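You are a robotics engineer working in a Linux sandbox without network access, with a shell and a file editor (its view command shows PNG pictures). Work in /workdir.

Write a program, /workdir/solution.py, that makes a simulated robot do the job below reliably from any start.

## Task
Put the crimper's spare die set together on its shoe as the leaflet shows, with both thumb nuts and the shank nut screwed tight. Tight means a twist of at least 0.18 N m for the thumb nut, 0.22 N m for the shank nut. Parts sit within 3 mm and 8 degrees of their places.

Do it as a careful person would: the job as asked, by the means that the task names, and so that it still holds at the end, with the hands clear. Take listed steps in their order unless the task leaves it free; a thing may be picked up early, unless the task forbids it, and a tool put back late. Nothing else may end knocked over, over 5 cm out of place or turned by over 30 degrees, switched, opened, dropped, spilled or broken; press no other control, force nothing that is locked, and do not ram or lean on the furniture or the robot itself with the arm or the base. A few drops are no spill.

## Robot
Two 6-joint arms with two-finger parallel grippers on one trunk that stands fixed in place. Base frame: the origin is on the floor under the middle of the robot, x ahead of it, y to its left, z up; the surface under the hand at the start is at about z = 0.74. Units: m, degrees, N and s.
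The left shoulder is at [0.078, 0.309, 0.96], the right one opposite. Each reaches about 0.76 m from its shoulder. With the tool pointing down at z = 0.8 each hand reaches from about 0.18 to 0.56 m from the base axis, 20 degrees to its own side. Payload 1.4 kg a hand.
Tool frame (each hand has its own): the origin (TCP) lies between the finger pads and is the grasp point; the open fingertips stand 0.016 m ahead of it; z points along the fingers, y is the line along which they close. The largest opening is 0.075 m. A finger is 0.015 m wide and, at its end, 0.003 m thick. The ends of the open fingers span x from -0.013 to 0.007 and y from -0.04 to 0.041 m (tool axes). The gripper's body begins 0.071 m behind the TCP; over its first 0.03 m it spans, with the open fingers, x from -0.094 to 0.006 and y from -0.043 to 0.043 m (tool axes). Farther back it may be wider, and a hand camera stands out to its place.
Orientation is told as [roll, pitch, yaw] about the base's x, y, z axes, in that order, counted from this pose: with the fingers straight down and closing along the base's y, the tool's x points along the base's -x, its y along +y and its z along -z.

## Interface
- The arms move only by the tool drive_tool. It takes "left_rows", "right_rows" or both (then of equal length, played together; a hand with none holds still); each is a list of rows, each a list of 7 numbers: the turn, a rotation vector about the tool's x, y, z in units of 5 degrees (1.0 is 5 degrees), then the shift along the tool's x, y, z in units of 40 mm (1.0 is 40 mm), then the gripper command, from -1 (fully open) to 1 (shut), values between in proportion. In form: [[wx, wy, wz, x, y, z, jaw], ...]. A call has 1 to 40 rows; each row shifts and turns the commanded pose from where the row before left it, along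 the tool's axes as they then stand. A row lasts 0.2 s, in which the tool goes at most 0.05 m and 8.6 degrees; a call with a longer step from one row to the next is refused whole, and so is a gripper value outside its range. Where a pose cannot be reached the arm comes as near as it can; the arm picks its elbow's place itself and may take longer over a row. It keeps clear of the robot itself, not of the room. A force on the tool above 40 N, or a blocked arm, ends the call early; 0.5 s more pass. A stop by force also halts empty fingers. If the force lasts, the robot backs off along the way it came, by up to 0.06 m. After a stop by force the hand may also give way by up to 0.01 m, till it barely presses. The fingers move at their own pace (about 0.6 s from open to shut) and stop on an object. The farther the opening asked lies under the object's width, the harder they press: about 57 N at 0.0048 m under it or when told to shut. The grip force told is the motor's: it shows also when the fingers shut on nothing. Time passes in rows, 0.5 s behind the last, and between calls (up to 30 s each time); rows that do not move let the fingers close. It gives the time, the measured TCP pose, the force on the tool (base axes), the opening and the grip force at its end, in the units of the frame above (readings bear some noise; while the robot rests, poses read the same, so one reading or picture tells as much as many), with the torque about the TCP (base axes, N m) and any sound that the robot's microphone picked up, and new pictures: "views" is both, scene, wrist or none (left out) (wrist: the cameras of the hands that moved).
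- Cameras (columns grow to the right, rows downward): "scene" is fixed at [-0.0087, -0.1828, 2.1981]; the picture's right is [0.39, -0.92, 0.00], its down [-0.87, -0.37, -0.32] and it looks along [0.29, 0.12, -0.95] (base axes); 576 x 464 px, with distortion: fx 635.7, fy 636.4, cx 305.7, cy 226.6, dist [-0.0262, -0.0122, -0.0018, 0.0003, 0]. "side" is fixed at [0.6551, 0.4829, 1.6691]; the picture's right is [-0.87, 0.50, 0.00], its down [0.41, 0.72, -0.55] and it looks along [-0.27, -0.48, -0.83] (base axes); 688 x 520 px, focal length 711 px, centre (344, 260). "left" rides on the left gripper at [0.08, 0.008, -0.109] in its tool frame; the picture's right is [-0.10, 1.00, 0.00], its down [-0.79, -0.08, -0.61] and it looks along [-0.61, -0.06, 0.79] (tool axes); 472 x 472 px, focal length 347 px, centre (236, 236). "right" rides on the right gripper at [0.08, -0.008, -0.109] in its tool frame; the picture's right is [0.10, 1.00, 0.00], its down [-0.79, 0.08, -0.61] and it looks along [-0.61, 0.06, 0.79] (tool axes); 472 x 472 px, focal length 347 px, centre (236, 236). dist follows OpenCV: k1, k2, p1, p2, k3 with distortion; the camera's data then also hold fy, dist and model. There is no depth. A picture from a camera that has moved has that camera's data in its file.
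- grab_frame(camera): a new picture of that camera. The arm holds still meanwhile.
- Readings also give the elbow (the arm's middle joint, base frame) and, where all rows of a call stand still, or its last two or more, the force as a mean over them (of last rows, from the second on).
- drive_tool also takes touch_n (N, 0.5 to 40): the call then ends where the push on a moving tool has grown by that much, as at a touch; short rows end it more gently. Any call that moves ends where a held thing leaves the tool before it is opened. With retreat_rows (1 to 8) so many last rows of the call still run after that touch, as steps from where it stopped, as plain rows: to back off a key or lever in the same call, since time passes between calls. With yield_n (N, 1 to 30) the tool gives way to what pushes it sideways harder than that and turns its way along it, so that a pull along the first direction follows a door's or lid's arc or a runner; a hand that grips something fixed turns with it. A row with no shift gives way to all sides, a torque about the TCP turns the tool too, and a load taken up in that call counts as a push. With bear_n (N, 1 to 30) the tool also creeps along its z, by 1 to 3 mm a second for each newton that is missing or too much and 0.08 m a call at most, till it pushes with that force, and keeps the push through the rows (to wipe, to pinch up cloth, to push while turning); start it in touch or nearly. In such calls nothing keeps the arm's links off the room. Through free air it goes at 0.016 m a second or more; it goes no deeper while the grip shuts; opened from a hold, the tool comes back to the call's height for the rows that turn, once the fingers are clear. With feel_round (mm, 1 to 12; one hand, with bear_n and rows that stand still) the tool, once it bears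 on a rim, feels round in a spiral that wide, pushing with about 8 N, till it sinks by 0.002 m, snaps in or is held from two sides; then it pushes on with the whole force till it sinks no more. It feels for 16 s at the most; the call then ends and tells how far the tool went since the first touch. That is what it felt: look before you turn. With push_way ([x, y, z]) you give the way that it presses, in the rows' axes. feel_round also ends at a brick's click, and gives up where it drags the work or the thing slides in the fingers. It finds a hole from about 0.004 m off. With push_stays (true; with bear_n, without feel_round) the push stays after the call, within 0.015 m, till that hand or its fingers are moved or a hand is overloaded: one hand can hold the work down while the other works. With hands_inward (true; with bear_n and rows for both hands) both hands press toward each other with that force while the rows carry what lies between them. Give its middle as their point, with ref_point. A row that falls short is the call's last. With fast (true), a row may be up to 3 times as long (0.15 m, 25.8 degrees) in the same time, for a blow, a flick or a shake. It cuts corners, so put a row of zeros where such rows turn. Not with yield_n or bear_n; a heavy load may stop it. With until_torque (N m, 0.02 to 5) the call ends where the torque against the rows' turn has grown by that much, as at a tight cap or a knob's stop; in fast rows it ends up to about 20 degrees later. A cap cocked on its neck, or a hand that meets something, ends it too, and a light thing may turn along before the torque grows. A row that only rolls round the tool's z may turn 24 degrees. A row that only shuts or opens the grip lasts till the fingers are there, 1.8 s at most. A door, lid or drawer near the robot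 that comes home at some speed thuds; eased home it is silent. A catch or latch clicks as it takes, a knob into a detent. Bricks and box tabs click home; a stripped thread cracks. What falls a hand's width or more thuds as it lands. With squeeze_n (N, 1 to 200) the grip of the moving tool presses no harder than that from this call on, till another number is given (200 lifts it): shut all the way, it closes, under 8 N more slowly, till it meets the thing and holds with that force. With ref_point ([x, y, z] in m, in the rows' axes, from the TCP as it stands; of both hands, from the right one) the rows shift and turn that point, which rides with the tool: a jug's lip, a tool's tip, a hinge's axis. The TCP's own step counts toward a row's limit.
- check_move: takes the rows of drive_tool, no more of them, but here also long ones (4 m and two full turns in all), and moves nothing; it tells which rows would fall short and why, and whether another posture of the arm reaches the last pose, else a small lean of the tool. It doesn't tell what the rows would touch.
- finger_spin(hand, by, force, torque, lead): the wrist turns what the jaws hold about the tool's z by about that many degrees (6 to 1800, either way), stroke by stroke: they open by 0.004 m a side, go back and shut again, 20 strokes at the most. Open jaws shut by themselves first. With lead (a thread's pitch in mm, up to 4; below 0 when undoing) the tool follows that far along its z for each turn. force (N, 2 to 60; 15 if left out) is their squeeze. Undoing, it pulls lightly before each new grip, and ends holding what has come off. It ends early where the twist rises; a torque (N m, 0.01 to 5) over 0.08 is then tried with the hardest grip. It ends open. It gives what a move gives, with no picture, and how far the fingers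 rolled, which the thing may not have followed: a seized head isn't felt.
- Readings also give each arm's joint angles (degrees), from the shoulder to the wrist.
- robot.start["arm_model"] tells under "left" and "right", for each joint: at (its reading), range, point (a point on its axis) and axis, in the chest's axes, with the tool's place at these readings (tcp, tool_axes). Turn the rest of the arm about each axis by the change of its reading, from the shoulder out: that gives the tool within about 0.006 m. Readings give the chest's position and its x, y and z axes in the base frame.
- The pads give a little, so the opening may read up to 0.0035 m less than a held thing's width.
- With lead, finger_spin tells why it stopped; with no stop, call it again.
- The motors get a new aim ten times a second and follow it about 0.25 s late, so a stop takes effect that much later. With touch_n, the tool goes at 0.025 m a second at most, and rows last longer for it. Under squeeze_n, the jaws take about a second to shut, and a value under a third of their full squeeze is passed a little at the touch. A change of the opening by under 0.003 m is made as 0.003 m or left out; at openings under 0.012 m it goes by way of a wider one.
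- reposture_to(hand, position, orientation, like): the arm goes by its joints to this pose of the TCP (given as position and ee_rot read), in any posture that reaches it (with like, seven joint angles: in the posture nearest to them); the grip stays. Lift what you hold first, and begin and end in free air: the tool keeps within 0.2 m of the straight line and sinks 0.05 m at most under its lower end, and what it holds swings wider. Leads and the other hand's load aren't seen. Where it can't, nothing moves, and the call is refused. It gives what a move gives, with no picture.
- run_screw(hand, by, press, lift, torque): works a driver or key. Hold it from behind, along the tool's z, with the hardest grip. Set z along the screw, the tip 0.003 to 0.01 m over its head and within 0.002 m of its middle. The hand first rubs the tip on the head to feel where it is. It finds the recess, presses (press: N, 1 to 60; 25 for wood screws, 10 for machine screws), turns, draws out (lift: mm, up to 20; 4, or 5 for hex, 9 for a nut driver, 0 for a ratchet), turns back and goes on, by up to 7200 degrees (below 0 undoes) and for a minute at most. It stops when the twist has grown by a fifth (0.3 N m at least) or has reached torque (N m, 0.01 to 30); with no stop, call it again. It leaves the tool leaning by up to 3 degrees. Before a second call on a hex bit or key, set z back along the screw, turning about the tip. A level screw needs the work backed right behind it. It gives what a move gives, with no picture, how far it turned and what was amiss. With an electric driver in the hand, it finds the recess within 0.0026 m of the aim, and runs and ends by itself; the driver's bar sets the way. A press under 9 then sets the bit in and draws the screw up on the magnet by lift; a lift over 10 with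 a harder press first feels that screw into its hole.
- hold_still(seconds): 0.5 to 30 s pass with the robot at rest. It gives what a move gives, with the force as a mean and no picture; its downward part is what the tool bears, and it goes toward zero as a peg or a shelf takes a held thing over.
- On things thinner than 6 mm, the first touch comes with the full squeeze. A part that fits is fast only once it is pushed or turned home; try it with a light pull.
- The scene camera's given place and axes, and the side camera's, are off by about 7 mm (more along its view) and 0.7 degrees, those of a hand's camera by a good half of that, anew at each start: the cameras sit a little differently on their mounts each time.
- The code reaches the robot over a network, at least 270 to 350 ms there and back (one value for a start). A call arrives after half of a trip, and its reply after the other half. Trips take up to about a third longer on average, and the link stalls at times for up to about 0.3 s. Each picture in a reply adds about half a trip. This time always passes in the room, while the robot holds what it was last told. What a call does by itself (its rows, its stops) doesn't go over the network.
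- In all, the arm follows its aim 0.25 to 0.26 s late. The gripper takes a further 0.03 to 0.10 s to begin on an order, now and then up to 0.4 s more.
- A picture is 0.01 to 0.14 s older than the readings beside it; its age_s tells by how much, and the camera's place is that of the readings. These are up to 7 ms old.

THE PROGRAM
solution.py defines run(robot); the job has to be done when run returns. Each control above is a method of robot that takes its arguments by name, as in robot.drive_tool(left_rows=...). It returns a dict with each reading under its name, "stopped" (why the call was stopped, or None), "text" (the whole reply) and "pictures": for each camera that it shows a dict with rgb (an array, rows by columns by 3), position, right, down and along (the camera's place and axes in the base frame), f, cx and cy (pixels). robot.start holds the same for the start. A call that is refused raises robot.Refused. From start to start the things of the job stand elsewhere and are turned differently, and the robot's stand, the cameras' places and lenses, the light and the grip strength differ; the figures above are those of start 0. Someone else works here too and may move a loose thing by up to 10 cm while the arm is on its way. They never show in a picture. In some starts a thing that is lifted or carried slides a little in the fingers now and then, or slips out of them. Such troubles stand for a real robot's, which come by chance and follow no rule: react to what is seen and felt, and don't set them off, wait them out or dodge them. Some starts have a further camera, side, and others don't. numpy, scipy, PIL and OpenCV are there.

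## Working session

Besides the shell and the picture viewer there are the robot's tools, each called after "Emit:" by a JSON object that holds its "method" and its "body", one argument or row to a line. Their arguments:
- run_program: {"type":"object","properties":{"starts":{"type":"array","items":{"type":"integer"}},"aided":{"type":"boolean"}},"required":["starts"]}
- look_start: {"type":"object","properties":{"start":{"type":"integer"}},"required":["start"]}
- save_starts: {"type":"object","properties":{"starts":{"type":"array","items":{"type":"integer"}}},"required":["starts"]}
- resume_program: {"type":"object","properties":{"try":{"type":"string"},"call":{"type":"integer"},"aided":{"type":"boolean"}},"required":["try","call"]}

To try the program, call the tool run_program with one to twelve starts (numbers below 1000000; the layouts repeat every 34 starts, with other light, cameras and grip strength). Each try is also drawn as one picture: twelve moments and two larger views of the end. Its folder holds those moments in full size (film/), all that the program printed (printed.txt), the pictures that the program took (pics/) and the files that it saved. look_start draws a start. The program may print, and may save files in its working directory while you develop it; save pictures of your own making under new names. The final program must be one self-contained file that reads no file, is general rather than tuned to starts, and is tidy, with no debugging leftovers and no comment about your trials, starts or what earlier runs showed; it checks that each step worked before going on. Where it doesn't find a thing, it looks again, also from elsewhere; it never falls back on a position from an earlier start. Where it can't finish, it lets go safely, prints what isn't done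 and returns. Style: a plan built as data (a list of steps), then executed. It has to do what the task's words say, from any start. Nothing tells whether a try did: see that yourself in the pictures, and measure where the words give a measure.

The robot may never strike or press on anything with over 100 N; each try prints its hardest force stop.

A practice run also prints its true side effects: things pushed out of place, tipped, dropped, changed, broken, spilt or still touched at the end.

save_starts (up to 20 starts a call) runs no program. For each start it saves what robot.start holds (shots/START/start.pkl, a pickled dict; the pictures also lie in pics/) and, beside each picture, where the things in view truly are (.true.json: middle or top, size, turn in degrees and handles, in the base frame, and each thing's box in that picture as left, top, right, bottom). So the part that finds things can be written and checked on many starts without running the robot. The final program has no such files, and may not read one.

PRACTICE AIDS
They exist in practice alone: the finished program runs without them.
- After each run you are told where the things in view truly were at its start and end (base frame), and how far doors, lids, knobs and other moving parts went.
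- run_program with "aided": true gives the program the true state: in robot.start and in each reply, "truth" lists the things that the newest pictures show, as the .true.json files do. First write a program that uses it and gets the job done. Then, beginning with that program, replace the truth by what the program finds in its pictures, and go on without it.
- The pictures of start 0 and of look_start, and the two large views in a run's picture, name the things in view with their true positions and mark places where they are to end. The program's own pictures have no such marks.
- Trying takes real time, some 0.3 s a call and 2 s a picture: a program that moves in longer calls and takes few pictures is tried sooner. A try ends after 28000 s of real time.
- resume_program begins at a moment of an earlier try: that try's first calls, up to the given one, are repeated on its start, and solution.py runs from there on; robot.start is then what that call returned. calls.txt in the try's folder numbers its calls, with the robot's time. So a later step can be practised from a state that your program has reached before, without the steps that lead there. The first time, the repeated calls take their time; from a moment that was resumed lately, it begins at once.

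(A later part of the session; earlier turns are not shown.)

```bash
cd /workdir && cat parts/55_terrain.py parts/60_world.py parts/70_planner.py parts/75_routes.py
```

```text
# ------------------------------------------------------------------ obstacles

def hand_points():
    """Points on the hand, as three sets: one finger at no opening, the rest of the hand, and a unit ball."""
    tip = [(x, y, z) for xs, ys, z in (((-7, 7), (0, 3), 16), ((-14, 7), (0, 4), 8), ((-29, 7), (0, 7), -10))
           for x in xs for y in ys]
    root = [(x, y, z) for xs, ys, z in (((-29, 7), (0, 7), -10), ((-50, 8), (0, 16), -32), ((-94, 9), (0, 42), -55))
            for x in xs for y in ys]
    body = (Shape(1).block((-98, 12), (-62, 62), (-100, -55)).rod(36, (-200, -100), -44)
            .block((62, 99), (-26, 26), (-132, -92)).block((-20, 70), (-12, 12), (-135, -113)))
    ball = np.array([p for p in itertools.product((-1, 0, 1), repeat=3) if any(p)], float)
    return (np.vstack([Solid(tip).skin(4), Solid(root).skin(9)]), body.skin(16),
            ball / np.linalg.norm(ball, axis=1, keepdims=True))


FINGERTIP = 16
FINGER, HAND_BODY, BALL = hand_points()


def hand_at(opening):
    finger = FINGER + Y * opening / 2
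    return np.vstack([finger, finger * (1, -1, 1), HAND_BODY])


class Terrain:
    """The height of everything on the table, mapped again with each of several margins around it."""

    CORNER, CELLS = np.array([0.0, -0.85]), (1050, 1700)
    MARGINS = (2, 3, 5, 8, 12, 20, 32)
    DECK_EDGE, DECK_TOP = 0.15, 0.9

    def __init__(self, things):
        heights = np.full(self.CELLS, TABLE, np.float32)
        heights[:int(self.DECK_EDGE / MM)] = self.DECK_TOP
        for thing in things:
            for solid in thing.shape.solids:
                self._draw(heights, solid, thing.pose)
        self.maps = []
        for grown in range(1, self.MARGINS[-1] + 1):
            brush = cv2.getStructuringElement(cv2.MORPH_CROSS if grown % 2 else cv2.MORPH_RECT, (3, 3))
            heights = cv2.dilate(heights, brush)
            if grown in self.MARGINS:
                self.maps.append(heights)

    def _draw(self, heights, solid, T):
        cells = np.round((apply(T, solid.corners)[:, :2] - self.CORNER) / MM).astype(np.int32)
        low, high = np.maximum(cells.min(axis=0), 0), np.minimum(cells.max(axis=0) + 1, self.CELLS)
        if (high <= low).any():
            return
        mask = np.zeros(high - low, np.uint8)
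        cv2.fillConvexPoly(mask, cv2.convexHull(np.ascontiguousarray((cells - low)[:, ::-1], np.int32)), 1)
        x, y = (np.mgrid[low[0]:high[0], low[1]:high[1]].T * MM + self.CORNER).T
        top = np.full(x.shape, apply(T, solid.corners)[:, 2].max())
        for a, b, c, d in solid.planes @ invert(T):
            if c > 0.3:
                top = np.minimum(top, -(a * x + b * y + d) / c)
        window = heights[low[0]:high[0], low[1]:high[1]]
        window[:] = np.maximum(window, top * mask)

    def _cells(self, points):
        return tuple(np.clip(np.round((points[:, :2] - self.CORNER) / MM), 0, np.array(self.CELLS) - 1).astype(int).T)

    def height(self, points, margin):
        """The highest ground within margin mm of each point."""
        return self.maps[self.MARGINS.index(margin)][self._cells(points)]

    def clearance(self, points):
        """The widest margin (mm) that all these points keep."""
        rows, columns = self._cells(points)
        z = points[:, 2]
        for margin, heights in zip(self.MARGINS[::-1], self.maps[::-1]):
            near = z < heights[rows, columns] + margin * MM
            if not near.any():
                return margin
            rows, columns, z = rows[near], columns[near], z[near]
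        return 0

    def room(self, side, q, points):
        """The clearance of an arm at q whose hand, with its load, is made of points."""
        T, joints, _ = chain(side, q)
        centres = [joints[4], joints[3], 0.7 * joints[3] + 0.3 * joints[2], 0.4 * joints[3] + 0.6 * joints[2]]
        return self.clearance(np.vstack([apply(T, points)] + [centre + 0.045 * BALL for centre in centres]))


# ------------------------------------------------------------------ the world

class Thing(Frame):
    def __init__(self, kind):
        super().__init__()
        self.kind, self.shape = kind, kind.shape
        self.known = self.seated = False
        self.match, self.missed = None, False


class World:
    """The things on the table, all placed in the shoe's frame, and the arms that look at them."""

    THINGS = (SHOE, LEAFLET, HOLDER, BOARD, REST, PLATE, SPRING, SPRING, PILLAR, PILLAR, SHANK_NUT, BLOCK,
              CLAMP, CLAMP, THUMB_NUT, THUMB_NUT, PIN, PUNCH)

    def __init__(self, robot):
        self.robot, self.filter = robot, Filter()
        self.arms = [Arm(robot, side, self.filter) for side in ARM_BASE]
        self.things = [self.filter.add(Thing(kind)) for kind in self.THINGS]
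        self.shoe = self.things[0]

    def all(self, kind):
        return [thing for thing in self.things if thing.kind is kind]

    def terrain(self, without=None):
        held = [arm.held for arm in self.arms]
        return Terrain([thing for thing in self.things if thing.known and thing not in held and thing is not without])

    def put(self, thing, T, covariance):
        """Note that thing lies at T in the base frame."""
        self.filter.attach(thing, self.shoe, invert(self.shoe.pose) @ T, covariance)
        thing.known = True

    def calibrate_camera(self, arm, picture):
        """Find how the camera sits on the hand from where the fingers show."""
        picture.free[:] = True
        match = picture.locate(fingers_shape(arm.width), *self.filter.expect(arm.joints, arm.camera))
        if match.support > 0.6:
            self.filter.update(arm.joints, arm.camera, match)
        return match.support > 0.6

    def in_front_of(self, shape, T, camera, besides=None):
        """The known things that may hide a shape at T from the camera, with their poses before it."""
        def cone(shape, T):
            corners = apply(T, shape.corners)
            middle = corners.mean(axis=0)
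            radius = np.linalg.norm(corners - middle, axis=1).max()
            return middle / length(middle), np.arcsin(min(1.0, radius / length(middle)))

        back, (way, angle), others = invert(camera.pose), cone(shape, T), []
        for thing in self.things:
            if thing.known and thing is not besides:
                other_way, other_angle = cone(thing.shape, back @ thing.pose)
                if np.arccos(np.clip(way @ other_way, -1, 1)) < angle + other_angle:
                    others.append((thing.shape, back @ thing.pose))
        return others

    def measure(self, thing, picture, camera):
        """Fit one known thing in a picture and, if it is there, learn from that."""
        T, covariance = self.filter.expect(thing, camera)
        others = self.in_front_of(thing.shape, T, camera, thing)
        thing.match = None
        if len(picture.visible(thing.shape, T, others)) < 20:
            return False
        match = picture.locate(thing.shape, T, covariance, others)
        miss = gap(match.T, T)
        if match.count >= 15 and match.support > 0.5 and miss @ np.linalg.solve(covariance + spread(0.3, 0.3), miss) < 30:
            self.filter.update(thing, camera, match)
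            thing.match = match
        return thing.match is not None

    def look(self, arm):
        """Take a picture and measure everything known that it shows, the largest things first."""
        picture, back = arm.picture(), invert(arm.camera.pose)
        shown = {}
        for thing in self.things:
            thing.match = None
            if thing.known and thing.kind is not LEAFLET and length((back @ thing.pose)[:3, 3]) < 0.5:
                shown[thing] = len(picture.visible(thing.shape, back @ thing.pose)) * thing.shape.spacing
        for thing in sorted(shown, key=lambda thing: -shown[thing] * (3 if thing is self.shoe else 1)):
            if shown[thing]:
                self.measure(thing, picture, arm.camera)
        return picture


# ------------------------------------------------------------------ planning

@dataclass(eq=False)
class Seat:
    """Where a part belongs: at T in the frame of a thing.  Heights and play are in mm."""
    on: Thing
    T: np.ndarray
    entry: float = 0.0
    sunk: float = 2.5
    drops: tuple = (0,)
    play: float = 2.0

    @property
    def pose(self):
        return self.on.pose @ self.T


@dataclass
class Hold:
    """One way for an arm to have a part in its fingers at one place; turn is one of the part's symmetries."""
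    cost: float
    arm: Arm
    grip: Grip
    turn: np.ndarray
    opening: float
    drop: float
    rise: float


@dataclass
class Transfer:
    pick: Hold
    place: Hold
    seat: Seat


def raised(T, mm):
    return shifted(z=mm * MM) @ T


class Planner:
    """Finds the cheapest series of picks and placings that takes a part to its seat."""

    CRAMPED = {2: 2.5, 3: 1.2, 5: 0.4, 8: 0.1}
    REGRIP = 3.0
    SPOTS = ((0.34, 0.0), (0.36, -0.22), (0.36, 0.22))

    def __init__(self, world, part):
        self.world, self.part, self.kind = world, part, part.kind
        self.terrain = world.terrain(without=part)

    @staticmethod
    def strain(arm, q):
        """What it costs to work near the end of a joint's range or with a straight elbow."""
        reading = arm.joints.reading_for(q)
        slack = np.minimum(reading - JOINT_LOW, JOINT_HIGH - reading) / DEG
        return (np.maximum(0, 1 - slack / (12, 12, 35, 8, 12, 15)) ** 2).sum() * 4

    def holds(self, T, terrain, gaps, rise, drops=(0,), care=1.0):
        """For each arm and grip, the best way to hold the part at T."""
        tries = {}
        for part, grip in itertools.product(self.kind.equivalents(T), self.kind.grips):
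            tool = part @ grip.T
            tilt = np.arctan2(-tool[2, 0], -tool[2, 2]) / DEG
            if -45 < tilt < 72 and abs(tool[2, 1]) < 0.55:
                for arm in self.world.arms:
                    q = arm.solve(tool, 3)
                    if q is not None:
                        cost = care * ((tilt - 5) / 40) ** 2 + self.strain(arm, q) + 0.1 * q[5] ** 2 + grip.cost / 2
                        tries.setdefault((arm, grip), []).append((cost, part))
        holds = {}
        for (arm, grip), entries in tries.items():
            best = Hold(np.inf, arm, grip, T, 0.0, 0.0, rise)
            for (cost, part), drop in itertools.product(sorted(entries, key=lambda entry: entry[0]), drops):
                cost += 0.1 * drop
                if cost >= best.cost or arm.solve(raised(part @ grip.T, rise)) is None:
                    continue
                q = arm.solve(raised(part @ grip.T, drop))
                for spare in gaps if q is not None else ():
                    opening = (grip.pinch.width + 2 * spare) * MM
                    room = terrain.room(arm.side, q, hand_at(opening))
                    if room and cost + self.CRAMPED.get(room, 0) < best.cost:
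                        best = Hold(cost + self.CRAMPED.get(room, 0), arm, grip, invert(T) @ part, opening, drop, rise)
            if best.cost < np.inf:
                holds[arm, grip] = best
        return holds

    def free_seats(self):
        """Poses in which the part could be laid down on free table."""
        shoe = self.world.shoe.pose
        x, y = np.mgrid[shoe[0, 3] - 0.18:shoe[0, 3] + 0.05:0.01, -0.4:0.4:0.01]
        points = np.c_[x.ravel(), y.ravel(), np.full(x.size, TABLE)]
        ring = BALL[BALL[:, 2] == 0]
        crowding = sum(self.terrain.height(points + offset * reach, 32) > TABLE + MM
                       for offset in ring for reach in (0.005, 0.04, 0.07))
        skin = self.kind.shape.skin(8)
        for spot in self.SPOTS:
            place = points[np.argmin(np.linalg.norm(points[:, :2] - spot, axis=1) + 0.02 * crowding)]
            for rest in self.kind.rests:
                alike = self.kind.round and abs(rest[2, 2]) > 0.95
                for yaw in range(0, 1 if alike else 360 if self.kind.round else 180, 30):
                    T = shifted(*place) @ turned(Z, yaw) @ rest
                    if self.terrain.height(apply(T, skin), 12).max() < TABLE + MM:
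                        yield Seat(self.world.shoe, invert(shoe) @ T)

    def placings(self, seat, care):
        return self.holds(seat.pose, self.terrain, (8, 5, 3), seat.entry + 27, seat.drops, care)

    def first_transfer(self, goal):
        """The first transfer of the best series."""
        last = self.placings(goal, 2.0)
        picks = self.holds(self.part.pose, self.world.terrain(), (9, 5.5, 3.5), 40)
        queue, order, stops = [], itertools.count(), None

        def extend(cost, picks, seat, places, first):
            pairs = [(picks[key].cost + places[key].cost, picks[key], places[key]) for key in picks if key in places]
            if pairs:
                extra, pick, place = min(pairs, key=lambda pair: pair[0])
                heapq.heappush(queue, (cost + extra, next(order), seat, first or Transfer(pick, place, seat)))

        extend(0.0, picks, goal, last, None)
        if queue and queue[0][0] < min(hold.cost for hold in picks.values()) + self.REGRIP + 1:
            return queue[0][3]
        stops = {seat: self.placings(seat, 1.0) for seat in self.free_seats()}
        for seat, places in stops.items():
            extend(self.REGRIP, picks, seat, places, None)
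        while queue:
            cost, _, seat, first = heapq.heappop(queue)
            if seat is goal:
                return first
            if seat in stops:
                picks = stops.pop(seat)
                extend(cost, picks, goal, last, first)
                for other, places in stops.items():
                    extend(cost + self.REGRIP, picks, other, places, first)
        raise Trouble(f"no way to take the {self.kind.name} to its place")


# ------------------------------------------------------------------ getting about

def load_points(arm):
    """The hand as it is now, with what it holds."""
    points = hand_at(max(arm.opening, arm.width))
    return np.vstack([points, apply(arm.held.T, arm.held.shape.skin(8))]) if arm.held else points


def route(arm, terrain, goal, margin=20):
    """Joint angles that lead the arm to goal: straight up out of the things, across, and straight down."""
    points = load_points(arm)

    def room(q):
        return terrain.room(arm.side, q, points)

    def climb(q):
        steps, start = [q], forward(arm.side, q)
        while room(steps[-1]) < margin and len(steps) < 10:
            higher = arm.solve(raised(start, 15 * len(steps)))
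            if higher is None:
                break
            steps.append(higher)
        return steps

    def least_room(a, b):
        return min(room(q) for q in np.linspace(a, b, int(max(abs(b - a)) / (2 * DEG)) + 2))

    up, down = climb(arm.wanted), climb(goal)[::-1]
    a, b = up[-1], down[0]
    needed = min(margin * 0.6, room(a), room(b))
    detours = np.random.default_rng(0).normal(size=(150, 6)) * (12, 15, 15, 15, 0, 0) * DEG
    vias = [a + share * (b - a) + detour - np.array([0, 8, 0, 0, 0, 0]) * DEG
            for share, detour in zip(itertools.cycle((0.2, 0.5, 0.8)), detours)]
    vias = [via for via in vias if arm.solve(forward(arm.side, via)) is not None]
    if least_room(a, b) >= needed:
        return up[1:] + down
    for via in sorted(vias, key=lambda via: length((via - a)[:4]) + length((via - b)[:4])):
        if room(via) >= needed and least_room(a, via) >= needed and least_room(via, b) >= needed:
            return up[1:] + [via] + down
    raise Trouble(f"no free way for the {arm.side} arm")


def viewpoint(world, terrain, target, arms, distances, margin=20, avoid=()):
    """An arm and its joint angles from which its camera sees target well, unlike from the poses in avoid."""
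    sight = np.array([-np.sin(19 * DEG), 0, np.cos(19 * DEG)])
    options = []
    for arm in arms:
        outward = np.arctan2(*(target - ARM_BASE[arm.side])[1::-1]) / DEG
        for turn, tilt, distance in itertools.product(range(-90, 91, 30), range(-15, 46, 10), distances):
            R = tool_axes(outward + turn, tilt)
            T = pose(R, target - R @ (arm.camera.T[:3, 3] + distance * sight))
            q = arm.solve(T, 3)
            if q is not None:
                alike = sum(max(0.0, 1 - length(gap(T, U)[3:]) / (50 * DEG)) for U in avoid)
                cost = (tilt / 35) ** 2 + (turn / 90) ** 2 + 12 * distance + 0.3 * length(q - arm.wanted) + 4 * alike
                options.append((cost, arm, q, apply(T, arm.camera.T[:3, 3])))
    points = hand_at(Arm.OPEN)
    for _, arm, q, eye in sorted(options, key=lambda option: option[0]):
        line = np.linspace(target, eye, 60)
        line = line[np.linalg.norm(line - target, axis=1) > 0.035]
        if terrain.room(arm.side, q, points) >= margin and terrain.clearance(line) >= 3:
            return arm, q
    raise Trouble("no place to look from")
```

```bash
cd /workdir && cat parts/80_worker.py parts/85_screwing.py dev/hooks.py dev/exp4.py build.py
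```

```text
# ------------------------------------------------------------------ handling

class Worker:
    """The moves that the steps are made of."""

    SWING = np.array([0.04, 0, 0, 0, 0.04, 0.06]) * DEG

    def __init__(self, robot):
        self.robot, self.world = robot, World(robot)
        self.busy = list(self.world.arms)
        self.margin = 32

    def travel(self, arm, q):
        """Go to q through free air, with the other arm out of the way."""
        for other in self.busy:
            if other is not arm:
                self.park(other)
        self.busy = [arm]
        self.follow(arm, q)

    def follow(self, arm, q):
        if not arm.held:
            arm.make_sure()
        arm.trim = np.zeros(6)
        arm.move(route(arm, self.world.terrain(), q, self.margin))

    def park(self, arm):
        outward = 1 if arm.side == "left" else -1
        self.follow(arm, np.array([outward * 62, 0, 100, 76, 0, 0]) * DEG)

    def view(self, target, arms=None, distances=(0.2, 0.25, 0.31, 0.38), avoid=()):
        arm, q = viewpoint(self.world, self.world.terrain(), target, arms or self.world.arms, distances,
                           self.margin, avoid)
        arm.opening = Arm.OPEN
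        self.travel(arm, q)
        return arm, self.world.look(arm)

    @staticmethod
    def rise(arm, mm, pace=0.4):
        """Go straight up, or down if mm is negative."""
        T = forward(arm.side, arm.wanted)
        arm.move([arm.reach(raised(T, height)) for height in np.linspace(0, mm, int(abs(mm) / 12) + 2)[1:]], pace)

    def glide(self, arm, target, height, within, sight=lambda: None):
        """Come down to height mm above target(), on a slant so that no joint has to turn back, and centre there."""
        def stage(above):
            return arm.reach(raised(target(), height + above)) - self.SWING * above

        arm.move([stage(20), stage(13)], 0.5, 0.6)
        sight()
        arm.move([stage(6)], 0.4, 0.5)
        arm.move([stage(0)], 0.4)
        sight()
        for _ in range(4):
            miss = gap(target(), arm.pose)[:2]
            if length(miss) < within * MM:
                break
            arm.inch(miss)

    @staticmethod
    def descend(arm, target, height):
        """Bring the open fingers from height mm above target() down to it."""
        arm.move([arm.reach(raised(target(), each)) for each in np.linspace(height, 2, 3)[1:]], 0.4)
        for _ in range(4):
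            left = gap(arm.pose, target())[2] / MM
            if abs(left) < 1.2:
                break
            arm.move([arm.reach(raised(forward(arm.side, arm.wanted), -np.clip(left, -3, 3)))], 0.4)

    def pick(self, part, hold):
        arm, world = hold.arm, self.world
        in_part = hold.turn @ hold.grip.T

        def target():
            return part.pose @ in_part

        def sight():
            before = part.pose
            world.look(arm)
            if part.match is None or length(gap(part.pose, before)[:3]) > 12 * MM:
                raise Trouble(f"the {part.kind.name} is not where it was")

        fingertips = apply(target(), hand_at(hold.opening))[:, 2].min()
        clear = (apply(part.pose, part.shape.corners)[:, 2].max() - fingertips) / MM + 2
        spare = (hold.opening / MM - hold.grip.pinch.width) / 2
        arm.opening = hold.opening
        self.travel(arm, arm.reach(raised(target(), clear + 24)))
        self.glide(arm, target, clear, min(spare / 3, 1.5), sight)
        self.descend(arm, target, clear)
        part.T = part.T @ hold.turn
        self.grasp(arm, part, hold.grip)
        self.rise(arm, hold.rise)
        self.check_hold(arm)

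    def grasp(self, arm, part, grip):
        """Shut the fingers on a part, which squares it up between them."""
        arm.drive(arm.relax() + arm.pause() + arm.fingers(0.0) + arm.pause(2), squeeze_n=200)
        if not -4.5 < arm.width / MM - grip.pinch.width < 2:
            raise Trouble(f"the {part.kind.name} is not between the fingers")
        T = invert(arm.pose) @ part.pose
        centre = np.array(grip.pinch.centre) * MM
        across = np.cross(Y, np.cross(T[:3, 2], Y)) if grip.pinch.round else Y
        now = T[:3, 2] if grip.pinch.round else T[:3, :3] @ grip.pinch.axis
        R = rotation(np.cross(now, across / length(across))) @ T[:3, :3]
        T = pose(R, apply(T, centre) * (1, 0, 1) - R @ centre)
        self.world.filter.attach(part, arm.joints, T, spread((0.8, 0.3, 0.8), (1, 2, 1)))
        arm.held, arm.grip = part, grip

    def check_hold(self, arm):
        """Look how the part sits in the fingers."""
        part = arm.held
        if arm.width / MM > arm.grip.pinch.width - 4.5:
            for mm, degrees in ((0.3, 0.7), (3, 6)):
                self.world.filter.loosen(part, spread((mm, 0.05, mm), (degrees / 4, degrees, degrees / 4)))
                self.world.look(arm)
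                if part.match:
                    return
        raise Trouble(f"the {part.kind.name} has slipped")

    def release(self, arm, opening):
        part = arm.held
        rows = arm.relax()
        self.world.put(part, part.pose, spread(1.5, 2))
        arm.held = None
        arm.drive(rows + arm.fingers(opening) + arm.pause(2))

    @staticmethod
    def stir(arm, T, radius, push):
        """Rows that circle once about T, pressing lightly."""
        angles = np.linspace(0, 2.5 * np.pi, 11)
        circle = [shifted(*(radius * MM * np.array([np.cos(a), np.sin(a)]))) @ T for a in angles] if radius else []
        return arm.rows([arm.reach(U) for U in [T, *circle, T]], 0.3, push) + arm.pause()

    def work_in(self, arm, target, lowest):
        """Press the held part down to lowest mm above target(), stirring it where it sticks; gives its height."""
        def height():
            return gap(arm.pose, target())[2] / MM

        radii = [0, 2, 3.5]
        while radii and height() > lowest + 1:
            before = height()
            arm.drive(self.stir(arm, raised(target(), max(before - 7, lowest - 3)), radii[0], 1.0))
            dev('in', radii[0], height())
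            if height() > before - 1.5:
                radii.pop(0)
        return height()

    def place(self, seat, hold):
        """Bring the held part over its seat and down into it."""
        arm, part = hold.arm, hold.arm.held

        def target():
            return seat.pose @ hold.turn @ invert(part.T)

        self.travel(arm, arm.reach(raised(target(), seat.entry + 27)))
        for _ in range(5):
            self.glide(arm, target, seat.entry + 3.5, seat.play, lambda: self.check_hold(arm))
            dev('over', gap(arm.pose, target()) / U6)
            if self.work_in(arm, target, hold.drop) < max(seat.sunk, hold.drop + 1):
                return
            arm.drive(arm.relax())
            self.rise(arm, 14)
        raise Trouble(f"the {part.kind.name} does not go in")

    def let_go(self, hold):
        self.release(hold.arm, hold.opening)
        self.rise(hold.arm, hold.rise)


# ------------------------------------------------------------------ screwing

class Screwer:
    """Turns a nut that stands on its thread, stroke by stroke, about the upright through it."""

    OVERLAP, SPARE, LIFT = {"thumb nut": (14, 6.5), "shank nut": (23, 11)}, 6, 10

    def __init__(self, worker, nut):
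        self.worker, self.world, self.nut = worker, worker.world, nut
        self.pinch = nut.kind.pinches[0]
        self.opening = (self.pinch.width + 2 * self.SPARE) * MM
        self.arm, self.tilt, self.first, self.last = self._best_sweep()

    def tool(self, heading, tilt):
        top, overlap = self.OVERLAP[self.nut.kind.name]
        R = tool_axes(heading, tilt)
        return pose(R, self.nut.pose[:3, 3] + (Z * (top - overlap) - R @ (tilt / 15, 0, FINGERTIP)) * MM)

    def _best_sweep(self):
        """The arm, tilt and headings that give long strokes without much tilt."""
        terrain, hand, sweeps = self.world.terrain(without=self.nut), hand_at(self.opening), []
        for arm, tilt in itertools.product(self.world.arms, range(0, 51, 10)):
            def works(heading):
                qs = [arm.solve(raised(self.tool(heading, tilt), height), 5) for height in (6, -4, 30)]
                return (all(q is not None and Planner.strain(arm, q) < 2 for q in qs)
                        and terrain.room(arm.side, qs[0], hand) >= 3)

            for possible, run in itertools.groupby(range(150, -151, -10), works):
                headings = list(run)
                if possible:
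                    extra = max(0, headings[0] - headings[-1] - 160) / 2
                    first, last = headings[0] - extra, headings[-1] + extra
                    sweeps.append((first - last - 1.2 * tilt, arm, tilt, first, last))
        best = max(sweeps, key=lambda sweep: sweep[0], default=None)
        if best is None or best[3] - best[4] < 20:
            raise Trouble(f"no room to turn the {self.nut.kind.name}")
        return best[1:]

    def path(self, start, end, height=0.0):
        return [self.arm.reach(raised(self.tool(heading, self.tilt), height))
                for heading in np.linspace(start, end, int(abs(end - start) / 6.5) + 2)[1:]]

    def target(self):
        return self.tool(self.first, self.tilt)

    def sight(self):
        self.world.filter.loosen(self.nut, spread((0.05, 0.05, 0.5), 0.1))
        self.world.look(self.arm)

    @property
    def heading(self):
        across = self.arm.pose[:3, 1]
        return np.arctan2(-across[0], across[1]) / DEG

    def come_down(self, look):
        """Bring the open fingers down round the nut, at the first heading."""
        arm = self.arm
        arm.move([arm.reach(raised(self.target(), height)) for height in (12, 7)], 0.5, 0.6)
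        if look:
            self.sight()
        dev('pre', gap(arm.pose, self.target())[:3] / MM)
        self.worker.descend(arm, self.target, 7)
        dev('take', gap(arm.pose, self.target())[:3] / MM)

    def stroke(self, push):
        """Grip and turn; tells whether the nut held back."""
        arm = self.arm
        rows = arm.relax() + arm.pause() + arm.fingers(0.0) + arm.pause(2)
        stopped = arm.attempt(rows + arm.rows(self.path(self.first, self.last), 1.0, push) + arm.pause(),
                              squeeze_n=30, until_torque=0.25)
        dev('end', self.heading, arm.width / MM, gap(arm.pose, self.tool(self.heading, self.tilt))[:3] / MM, arm.reply[arm.side + "_wrist_torque"][2] * 100)
        return stopped

    def go_back(self):
        arm, heading = self.arm, self.heading
        rows = arm.relax() + arm.pause() + arm.fingers(self.opening) + arm.pause()
        arm.drive(rows + arm.rows(self.path(heading, heading, 14)) + arm.rows(self.path(heading, self.first, 17)))
# ---- development hooks (never part of the final program)
import sys, pickle, time
sys.path.insert(0, '/workdir/src')
import show
np.set_printoptions(linewidth=220, suppress=True, precision=2)
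TRUE_NAME = {'die block': 'die block', 'die clamp': 'clamp', 'thumb nut': 'thumb nut', 'strip stop pin': 'stop pin', 'guide pillar': 'pillar', 'die spring': 'spring', 'punch plate': 'punch plate', 'curling punch': 'punch', 'shank nut': 'shank nut', 'pin holder': 'holder', 'die parts board': 'board', 'plate rest': 'rest'}
class Spy:
    def __init__(s, robot):
        s._r = robot; s.start = robot.start; s.Refused = robot.Refused; s.n = 0; s.t = 0; s.log = open('log.pkl', 'wb'); pickle.dump(('start', {}, {k: v for k, v in robot.start.items() if k != 'pictures'}), s.log)
    def __getattr__(s, name):
        f = getattr(s._r, name)
        def call(**kw):
            r = f(**kw); s.n += 1; s.t = r.get('t', s.t)
            pickle.dump((name, kw, {k: v for k, v in r.items() if k != 'pictures'}), s.log); s.log.flush()
            s.truth = r.get('truth') or getattr(s, 'truth', None)
            odd = {k: v for k, v in r.items() if k not in ('t', 'text', 'pictures', 'truth', 'taken', 'stopped') and not k.endswith(('_position', '_ee_rot', '_contact_force', '_wrist_torque', '_width', '_grip_force', 'joint angles', '_elbow', 'mean force', 'z of')) and not k.startswith('chest')}
            if r.get('stopped') or odd: print('   !! call', s.n, name, r.get('stopped'), odd)
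            return r
        return call
SNAPS = []
def snapshot(world, picture, camera, side):
    back = invert(camera.pose)
    items = [(t.shape, back @ t.pose, (0, 255, 0) if t.match else (255, 0, 255), world.in_front_of(t.shape, back @ t.pose, camera, t)) for t in world.things if t.known]
    im = show.draw(picture, items, 2 if side != 'scene' else 2, flip=side != 'scene', text='%d %s' % (world.robot.n, side))
    cv2.imwrite('ov_%04d.jpg' % world.robot.n, im[..., ::-1], [1, 85])
    SNAPS.append(dict(n=world.robot.n, side=side, camera=camera.pose, mount=camera.T, width=next((a.width for a in world.arms if a.side == side), 0), things=[(t.kind.name, t.known, t.pose, t.match.support if t.match else None) for t in world.things]))
    pickle.dump(SNAPS, open('snaps.pkl', 'wb'))
_look = World.look
def look_and_draw(self, arm):
    picture = _look(self, arm); snapshot(self, picture, arm.camera, arm.side); return picture
World.look = look_and_draw
U6 = np.repeat([MM, DEG], 3)
SHOES = {0.33: (0.43, -0.085), 0.284: (0.43, -0.06), 0.342: (0.43, 0.0)}
def begin(robot, shoe_xy=None):
    robot = Spy(robot); w = Worker(robot); world = w.world
    bx = next(t['centre'][0] for t in robot.start['truth'] if t['name'] == 'die block')
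    seed(w, robot, shoe_xy or SHOES.get(bx, (0.581, -0.03)))
    for arm in world.arms: world.calibrate_camera(arm, Picture(robot.start['pictures'][arm.side]))
    for arm in world.arms:
        seen = []
        for d in (0.33, 0.24):
            w.view(world.shoe.pose[:3, 3] + Z * 0.024, [arm], (d, d + .05, d + .1), seen); seen.append(arm.pose)
    w.margin = 20
    return robot, w, world
def fetch(w, part, goal):
    w.view(part.pose[:3, 3] + Z * part.kind.height / 2)
    tr = Planner(w.world, part).first_transfer(goal); arm = tr.pick.arm; tool = tr.seat.pose @ tr.place.turn @ tr.place.grip.T
    w.pick(part, tr.pick)
    print(part.kind.name, 'call', w.robot.n, arm.side, 'direct' if tr.seat is goal else 'via', 'tilt %.0f' % (np.arctan2(-tool[2, 0], -tool[2, 2]) / DEG), 'held', arm.width, gap(part.T, invert(tr.pick.grip.T)) / U6, 'ctl', gap(arm.pose, forward(arm.side, arm.wanted))[:3] / MM)
    variant = tr.place.turn
    target = lambda: tr.seat.pose @ variant @ invert(part.T)
    w.travel(arm, arm.reach(raised(target(), tr.seat.entry + 27)))
    return tr, arm, target
def seed(w, robot, shoe_xy):
    world = w.world
    world.filter.attach(world.shoe, None, shifted(*shoe_xy, TABLE) @ turned(Z, -90), spread((10, 10, .01), (.01, .01, 1))); world.shoe.known = True
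    free = list(world.things)
    for t in robot.start['truth']:
        th = next((x for x in free if x.kind.name == TRUE_NAME.get(t['name'])), None)
        if th is None or t['tilt'] > 45: continue
        free.remove(th)
        z = t['foot_top_z'][0] if t['tilt'] == 0 else t['centre'][2] - th.kind.height / 2
        world.put(th, shifted(*t['centre'][:2], z) @ turned(Z, t['yaw']), spread((8, 8, .3), (.1, .1, 2)) if t['tilt'] == 0 else spread((8, 8, 3), 8))
    world.put(world.all(LEAFLET)[0], shifted(shoe_xy[0] + 0.14, shoe_xy[1], TABLE) @ turned(Z, -90), spread(1, 1))
def dev(tag, *a):
    print(tag, *[('%.1f' % x if isinstance(x, float) else np.round(x, 1) if isinstance(x, np.ndarray) else x) for x in a], end='; ')
def carry(w, part, goal):
    world = w.world
    while True:
        w.view(part.pose[:3, 3] + Z * part.kind.height / 2)
        tr = Planner(w.world, part).first_transfer(goal); arm = tr.pick.arm; tool = tr.seat.pose @ tr.place.turn @ tr.place.grip.T
        print('\n' + part.kind.name, 'call', w.robot.n, arm.side, 'direct' if tr.seat is goal else 'via', 'tilt %.0f' % (np.arctan2(-tool[2, 0], -tool[2, 2]) / DEG), 'drop', tr.place.drop, end=' ')
        try:
            w.pick(part, tr.pick)
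            dev('held', arm.width / MM, gap(part.T, invert(tr.pick.grip.T)) / U6, 'sag', gap(arm.pose, forward(arm.side, arm.wanted))[2] / MM)
            w.place(tr.seat, tr.place)
        except Trouble as e:
            print('TROUBLE', e); T = part.pose.copy(); T[2, 3] = TABLE; world.put(part, T, spread(1, 1)); arm.held = None; arm.drive(arm.relax() + arm.fingers(tr.pick.opening) + arm.pause(2)); w.view(T[:3, 3], distances=(.35, .4))
            t = min((t for t in w.robot.truth if TRUE_NAME.get(t['name']) == part.kind.name), key=lambda t: length(np.array(t['centre']) - part.pose[:3, 3]))
            world.put(part, true_pose(t, part.kind), spread((5, 5, .3), (.1, .1, 2)) if t['tilt'] == 0 else spread((5, 5, 3), 12)); continue
        w.check_hold(arm); dev('placed', w.robot.n, gap(part.pose, tr.seat.pose @ tr.place.turn) / U6)
        w.let_go(tr.place)
        T = tr.seat.pose @ tr.place.turn; h = gap(part.pose, T)[2] / MM
        world.put(part, raised(T, h if part.kind in (THUMB_NUT, SHANK_NUT) else 0), spread((.5, .5, 3), (1, 1, 3))); world.look(arm)
        dev('after', part.match and part.match.support, gap(part.pose, T) / U6)
        if tr.seat is goal: return
def true_pose(t, kind):
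    if t['tilt'] > 45: return shifted(*t['centre']) @ turned(Z, t['yaw']) @ turned(X, t['tilt']) @ shifted(z=-kind.height / 2)
    return shifted(*t['centre'][:2], t['foot_top_z'][0] if t['tilt'] == 0 else t['centre'][2] - kind.height / 2) @ turned(Z, t['yaw'])
def run(robot):
    robot, w, world = begin(robot); shoe = world.shoe
    def seat(x, y, z, **k): return Seat(shoe, shifted(x * MM, y * MM, z * MM), **k)
    carry(w, world.all(BLOCK)[0], seat(0, DIE_LINE, 18, entry=6, sunk=2.5, play=0.7))
    carry(w, world.all(CLAMP)[0], seat(-31, DIE_LINE, 24, entry=19, sunk=12, drops=(0, 8), play=1))
    nut = world.all(THUMB_NUT)[0]; goal = seat(-31, DIE_LINE, 34, entry=9, sunk=6.5, drops=(4.5,), play=1)
    carry(w, nut, goal)
    s = Screwer(w, nut); arm = s.arm; print('\nsweep', robot.n, arm.side, s.tilt, s.first, s.last)
    arm.opening = s.opening; w.travel(arm, arm.reach(raised(s.tool(s.first, s.tilt), 27)))
    def lag(): return (inverse(arm.side, arm.command) - arm.joints.reading)[5] / DEG
    for k in range(22):
        s.come_down(k % 3 == 0); stopped = s.stroke(1.0); print('z %.1f' % (gap(nut.pose, goal.pose)[2] / MM))
        s.go_back()
        if stopped: break
    s.come_down(True); arm.drive(arm.relax() + arm.pause() + arm.fingers(0.0) + arm.pause(2), squeeze_n=200); T0 = arm.pose
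    for twist in (0.15, 0.3, 0.45, 0.6, 0.8, 1.0, 1.3):
        for i in range(2):
            arm.drive(arm.rows([arm.joints.q], 1, 0, -twist) + arm.pause(3))
            dev('twist', twist, arm.reply[arm.side + '_wrist_torque'][2] * 100, gap(arm.pose, T0)[5] / DEG)
        print()
    arm.drive(arm.relax() + arm.fingers(s.opening) + arm.pause(1)); w.rise(arm, 40); s.sight(); dev('z', gap(nut.pose, goal.pose)[2] / MM)
"""Joins parts/*.py into solution.py (and core.py for offline tests); an optional dev tail is appended to solution.py only."""
import glob, sys
text = ''.join(open(f).read() for f in sorted(glob.glob('/workdir/parts/*.py')))
open('/workdir/src/core.py', 'w').write(text)
for tail in sys.argv[1:]:
    text += '\n\n' + open(tail).read()
open('/workdir/solution.py', 'w').write(text)
import builtins, symtable
top = symtable.symtable(text, 'solution.py', 'exec')
defined = {s.get_name() for s in top.get_symbols() if s.is_assigned() or s.is_imported() or s.is_namespace()} | set(dir(builtins))
used = set()
def walk(t):
    for s in t.get_symbols():
        if s.is_global() and s.is_referenced():
            used.add(s.get_name())
            if s.get_name() not in defined and not s.get_name().startswith('__'): print('UNDEFINED', s.get_name(), 'in', t.get_name())
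    for c in t.get_children(): walk(c)
walk(top)
if len(sys.argv) == 1 and 'def run(' in text: print('unused:', sorted(defined - used - set(dir(builtins))))
```

Emit:
{"method": "run_program", "body": {
  "starts": [0],
  "aided": true
}}

```text
start 0: the program ran to its end; ended at 474 s after 196 calls; force stops 0; side effects: none; picture: runs/016_start0/film.png
truly, at the start (base frame, m): die block middle [0.33, -0.025, 0.751], turned -141.0 degrees; die clamp middle [0.293, -0.155, 0.745], turned 105.0 degrees; guide pillar middle [0.374, 0.202, 0.794], turned -85.0 degrees; die spring middle [0.651, 0.165, 0.762], turned 100.0 degrees; die clamp middle [0.252, -0.231, 0.745], turned -107.0 degrees; guide pillar middle [0.381, 0.112, 0.794], turned -85.0 degrees; die spring middle [0.455, 0.068, 0.762], turned 119.0 degrees; strip stop pin middle [0.434, 0.267, 0.753], turned 73.0 degrees; punch plate middle [0.528, -0.388, 0.763], turned 100.0 degrees; curling punch middle [0.255, -0.007, 0.763], turned -169.0 degrees; thumb nut middle [0.351, -0.1, 0.747], turned -93.0 degrees; thumb nut middle [0.386, -0.542, 0.747], turned 0.0 degrees; shank nut middle [0.254, -0.439, 0.757], turned -132.0 degrees; die parts board middle [0.372, -0.345, 0.744], turned -90.0 degrees; pin holder middle [0.338, 0.154, 0.754], turned -85.0 degrees; plate rest middle [0.529, -0.329, 0.747], turned -86.0 degrees
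truly, at the end (base frame, m): die block middle [0.437, -0.08, 0.769], turned 90.0 degrees; die clamp middle [0.437, -0.049, 0.769], turned 90.0 degrees; guide pillar middle [0.374, 0.202, 0.794], turned -85.0 degrees; die spring middle [0.651, 0.165, 0.762], turned 100.0 degrees; die clamp middle [0.252, -0.231, 0.745], turned -107.0 degrees; guide pillar middle [0.381, 0.112, 0.794], turned -85.0 degrees; die spring middle [0.455, 0.068, 0.762], turned 119.0 degrees; strip stop pin middle [0.434, 0.267, 0.753], turned 73.0 degrees; punch plate middle [0.528, -0.388, 0.763], turned 100.0 degrees; curling punch middle [0.255, -0.007, 0.763], turned -169.0 degrees; thumb nut middle [0.437, -0.049, 0.781], turned -15.0 degrees; thumb nut middle [0.386, -0.542, 0.747], turned 0.0 degrees; shank nut middle [0.254, -0.439, 0.757], turned -132.0 degrees; leaflet middle [0.683, -0.08, 0.873], turned -90.0 degrees; pin holder middle [0.338, 0.154, 0.754], turned -85.0 degrees; plate rest middle [0.529, -0.329, 0.747], turned -86.0 degrees
p call 38 right direct tilt 0 drop 8 TROUBLE the clamp is not where it was

clamp call 46 right direct tilt 0 drop 8 held 27.4 [-0.3 -0.   1.2 -0.5 -0.   0.1] sag -0.6; over [ 0.5  0.1 24.   0.2 -0.1  0. ]; in 0 16.5; in 0 9.3; in 0 5.2; placed 67 [ 0.1  0.1  5.4  0.3 -0.2 -0.3]; after 0.9 [ 0.1  0.   0.5 -0.2  0.  -0.2]; 
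thumb nut call 72 right direct tilt 0 drop 4.5 held 24.1 [-0.5 -0.   1.2  0.   1.7  0.2] sag -2.6; over [-0.  -0.8 12.5 -0.2  0.1 -0. ]; in 0 4.6; placed 92 [-0.1  0.6  4.8  0.6  0.1  0.1]; after 0.8 [-0.   0.1  5.5  0.3  0.4 -0. ]; 
sweep 95 right 0 110.0 -50.0
pre [ 1.1  2.3 10.2]; take [-2.9  0.5  0.9]; end -49.6 24.4 [ 0.5 -0.9 -1. ] 2.0; z 5.3
pre [-0.1  1.8  9.4]; take [-0.3  1.9 -0. ]; end -49.7 24.1 [ 0.1 -0.  -2. ] 1.0; z 5.3
pre [-1.8  0.7  6. ]; take [-0.   2.1  0.9]; end -49.9 23.7 [ 0.3 -0.8 -1.4] 2.0; z 5.3
pre [-0.5  2.8 11. ]; take [-1.5  1.4  1. ]; end -50.0 24.4 [ 0.7 -1.  -1.8] 5.0; z 4.2
pre [-1.8  1.5  5.6]; take [-0.4  2.   0.8]; end -50.2 24.1 [ 0.6 -1.  -1.3] 4.0; z 4.2
pre [-0.3  2.8  8.3]; take [-1.   2.  -0.2]; end -49.8 23.7 [ 0.6 -0.9 -2.2] 3.0; z 4.2
pre [-1.3  2.7  9.8]; take [-1.9  1.4 -0.8]; end -49.8 24.4 [ 0.9 -1.  -2.6] -1.0; z 2.9
pre [0.1 4.2 7.6]; take [-0.9  1.3 -0.9]; end -49.9 24.1 [ 1.2 -1.5 -1.2] 4.0; z 2.9
pre [0.4 2.8 8.9]; take [-1.1  2.  -0. ]; end -50.0 23.7 [ 0.6 -0.7 -1.3] 4.0; z 2.9
pre [-1.8  1.8  7.5]; take [0.3 3.3 0.5]; end -50.0 24.1 [ 0.8 -1.1 -1.9] 1.0; z 1.5
pre [0.1 2.3 6.3]; take [-1.1  1.7  0.7]; end -50.1 24.1 [ 0.8 -0.9  0.4] 1.0; z 1.5
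pre [0.8 3.3 9.3]; take [-0.8  1.3  0.9]; end -50.3 0.0 [ 2.5 -3.1  3.1] 2.0; z 1.5
pre [ 2.1  4.6 10.8]; take [-1.9 -0.1 -0.8]; end -49.7 23.7 [-0.1  0.3 -1.2] 3.0; z 0.6
pre [1.1 1.6 7.6]; take [-0.4  0.6 -1.1]; end -49.7 24.1 [ 0.   0.3 -1.1] -4.0; z 0.6
pre [1.2 0.5 8.7]; take [ 0.7 -0.1 -0.9];    !! call 173 drive_tool stopped in row 22 (right hand): the torque grew by the amount asked; the commanded pose is now the measured one {'stopped in row 22 (right hand)': 'the torque grew by the amount asked; the commanded pose is now the measured one'}
end 8.4 23.7 [-0.2  1.3 -1.5] -7.0; z 0.6
pre [ 2.5 -0.4  9.8]; take [-0.7  0.4 -0.2]; twist 0.1 -3.0 0.1; twist 0.1 -5.0 -0.0; 
twist 0.3 17.0 -0.1; twist 0.3 18.0 -0.2; 
twist 0.5 15.0 -1.1; twist 0.5 23.0 -1.9; 
twist 0.6 15.0 -3.6; twist 0.6 12.0 -5.2; 
twist 0.8 19.0 -8.0; twist 0.8 27.0 -9.9; 
twist 1.0 37.0 -12.7; twist 1.0 40.0 -15.3; 
twist 1.3 45.0 -19.5; twist 1.3 51.0 -23.2; 
z -0.7;
```

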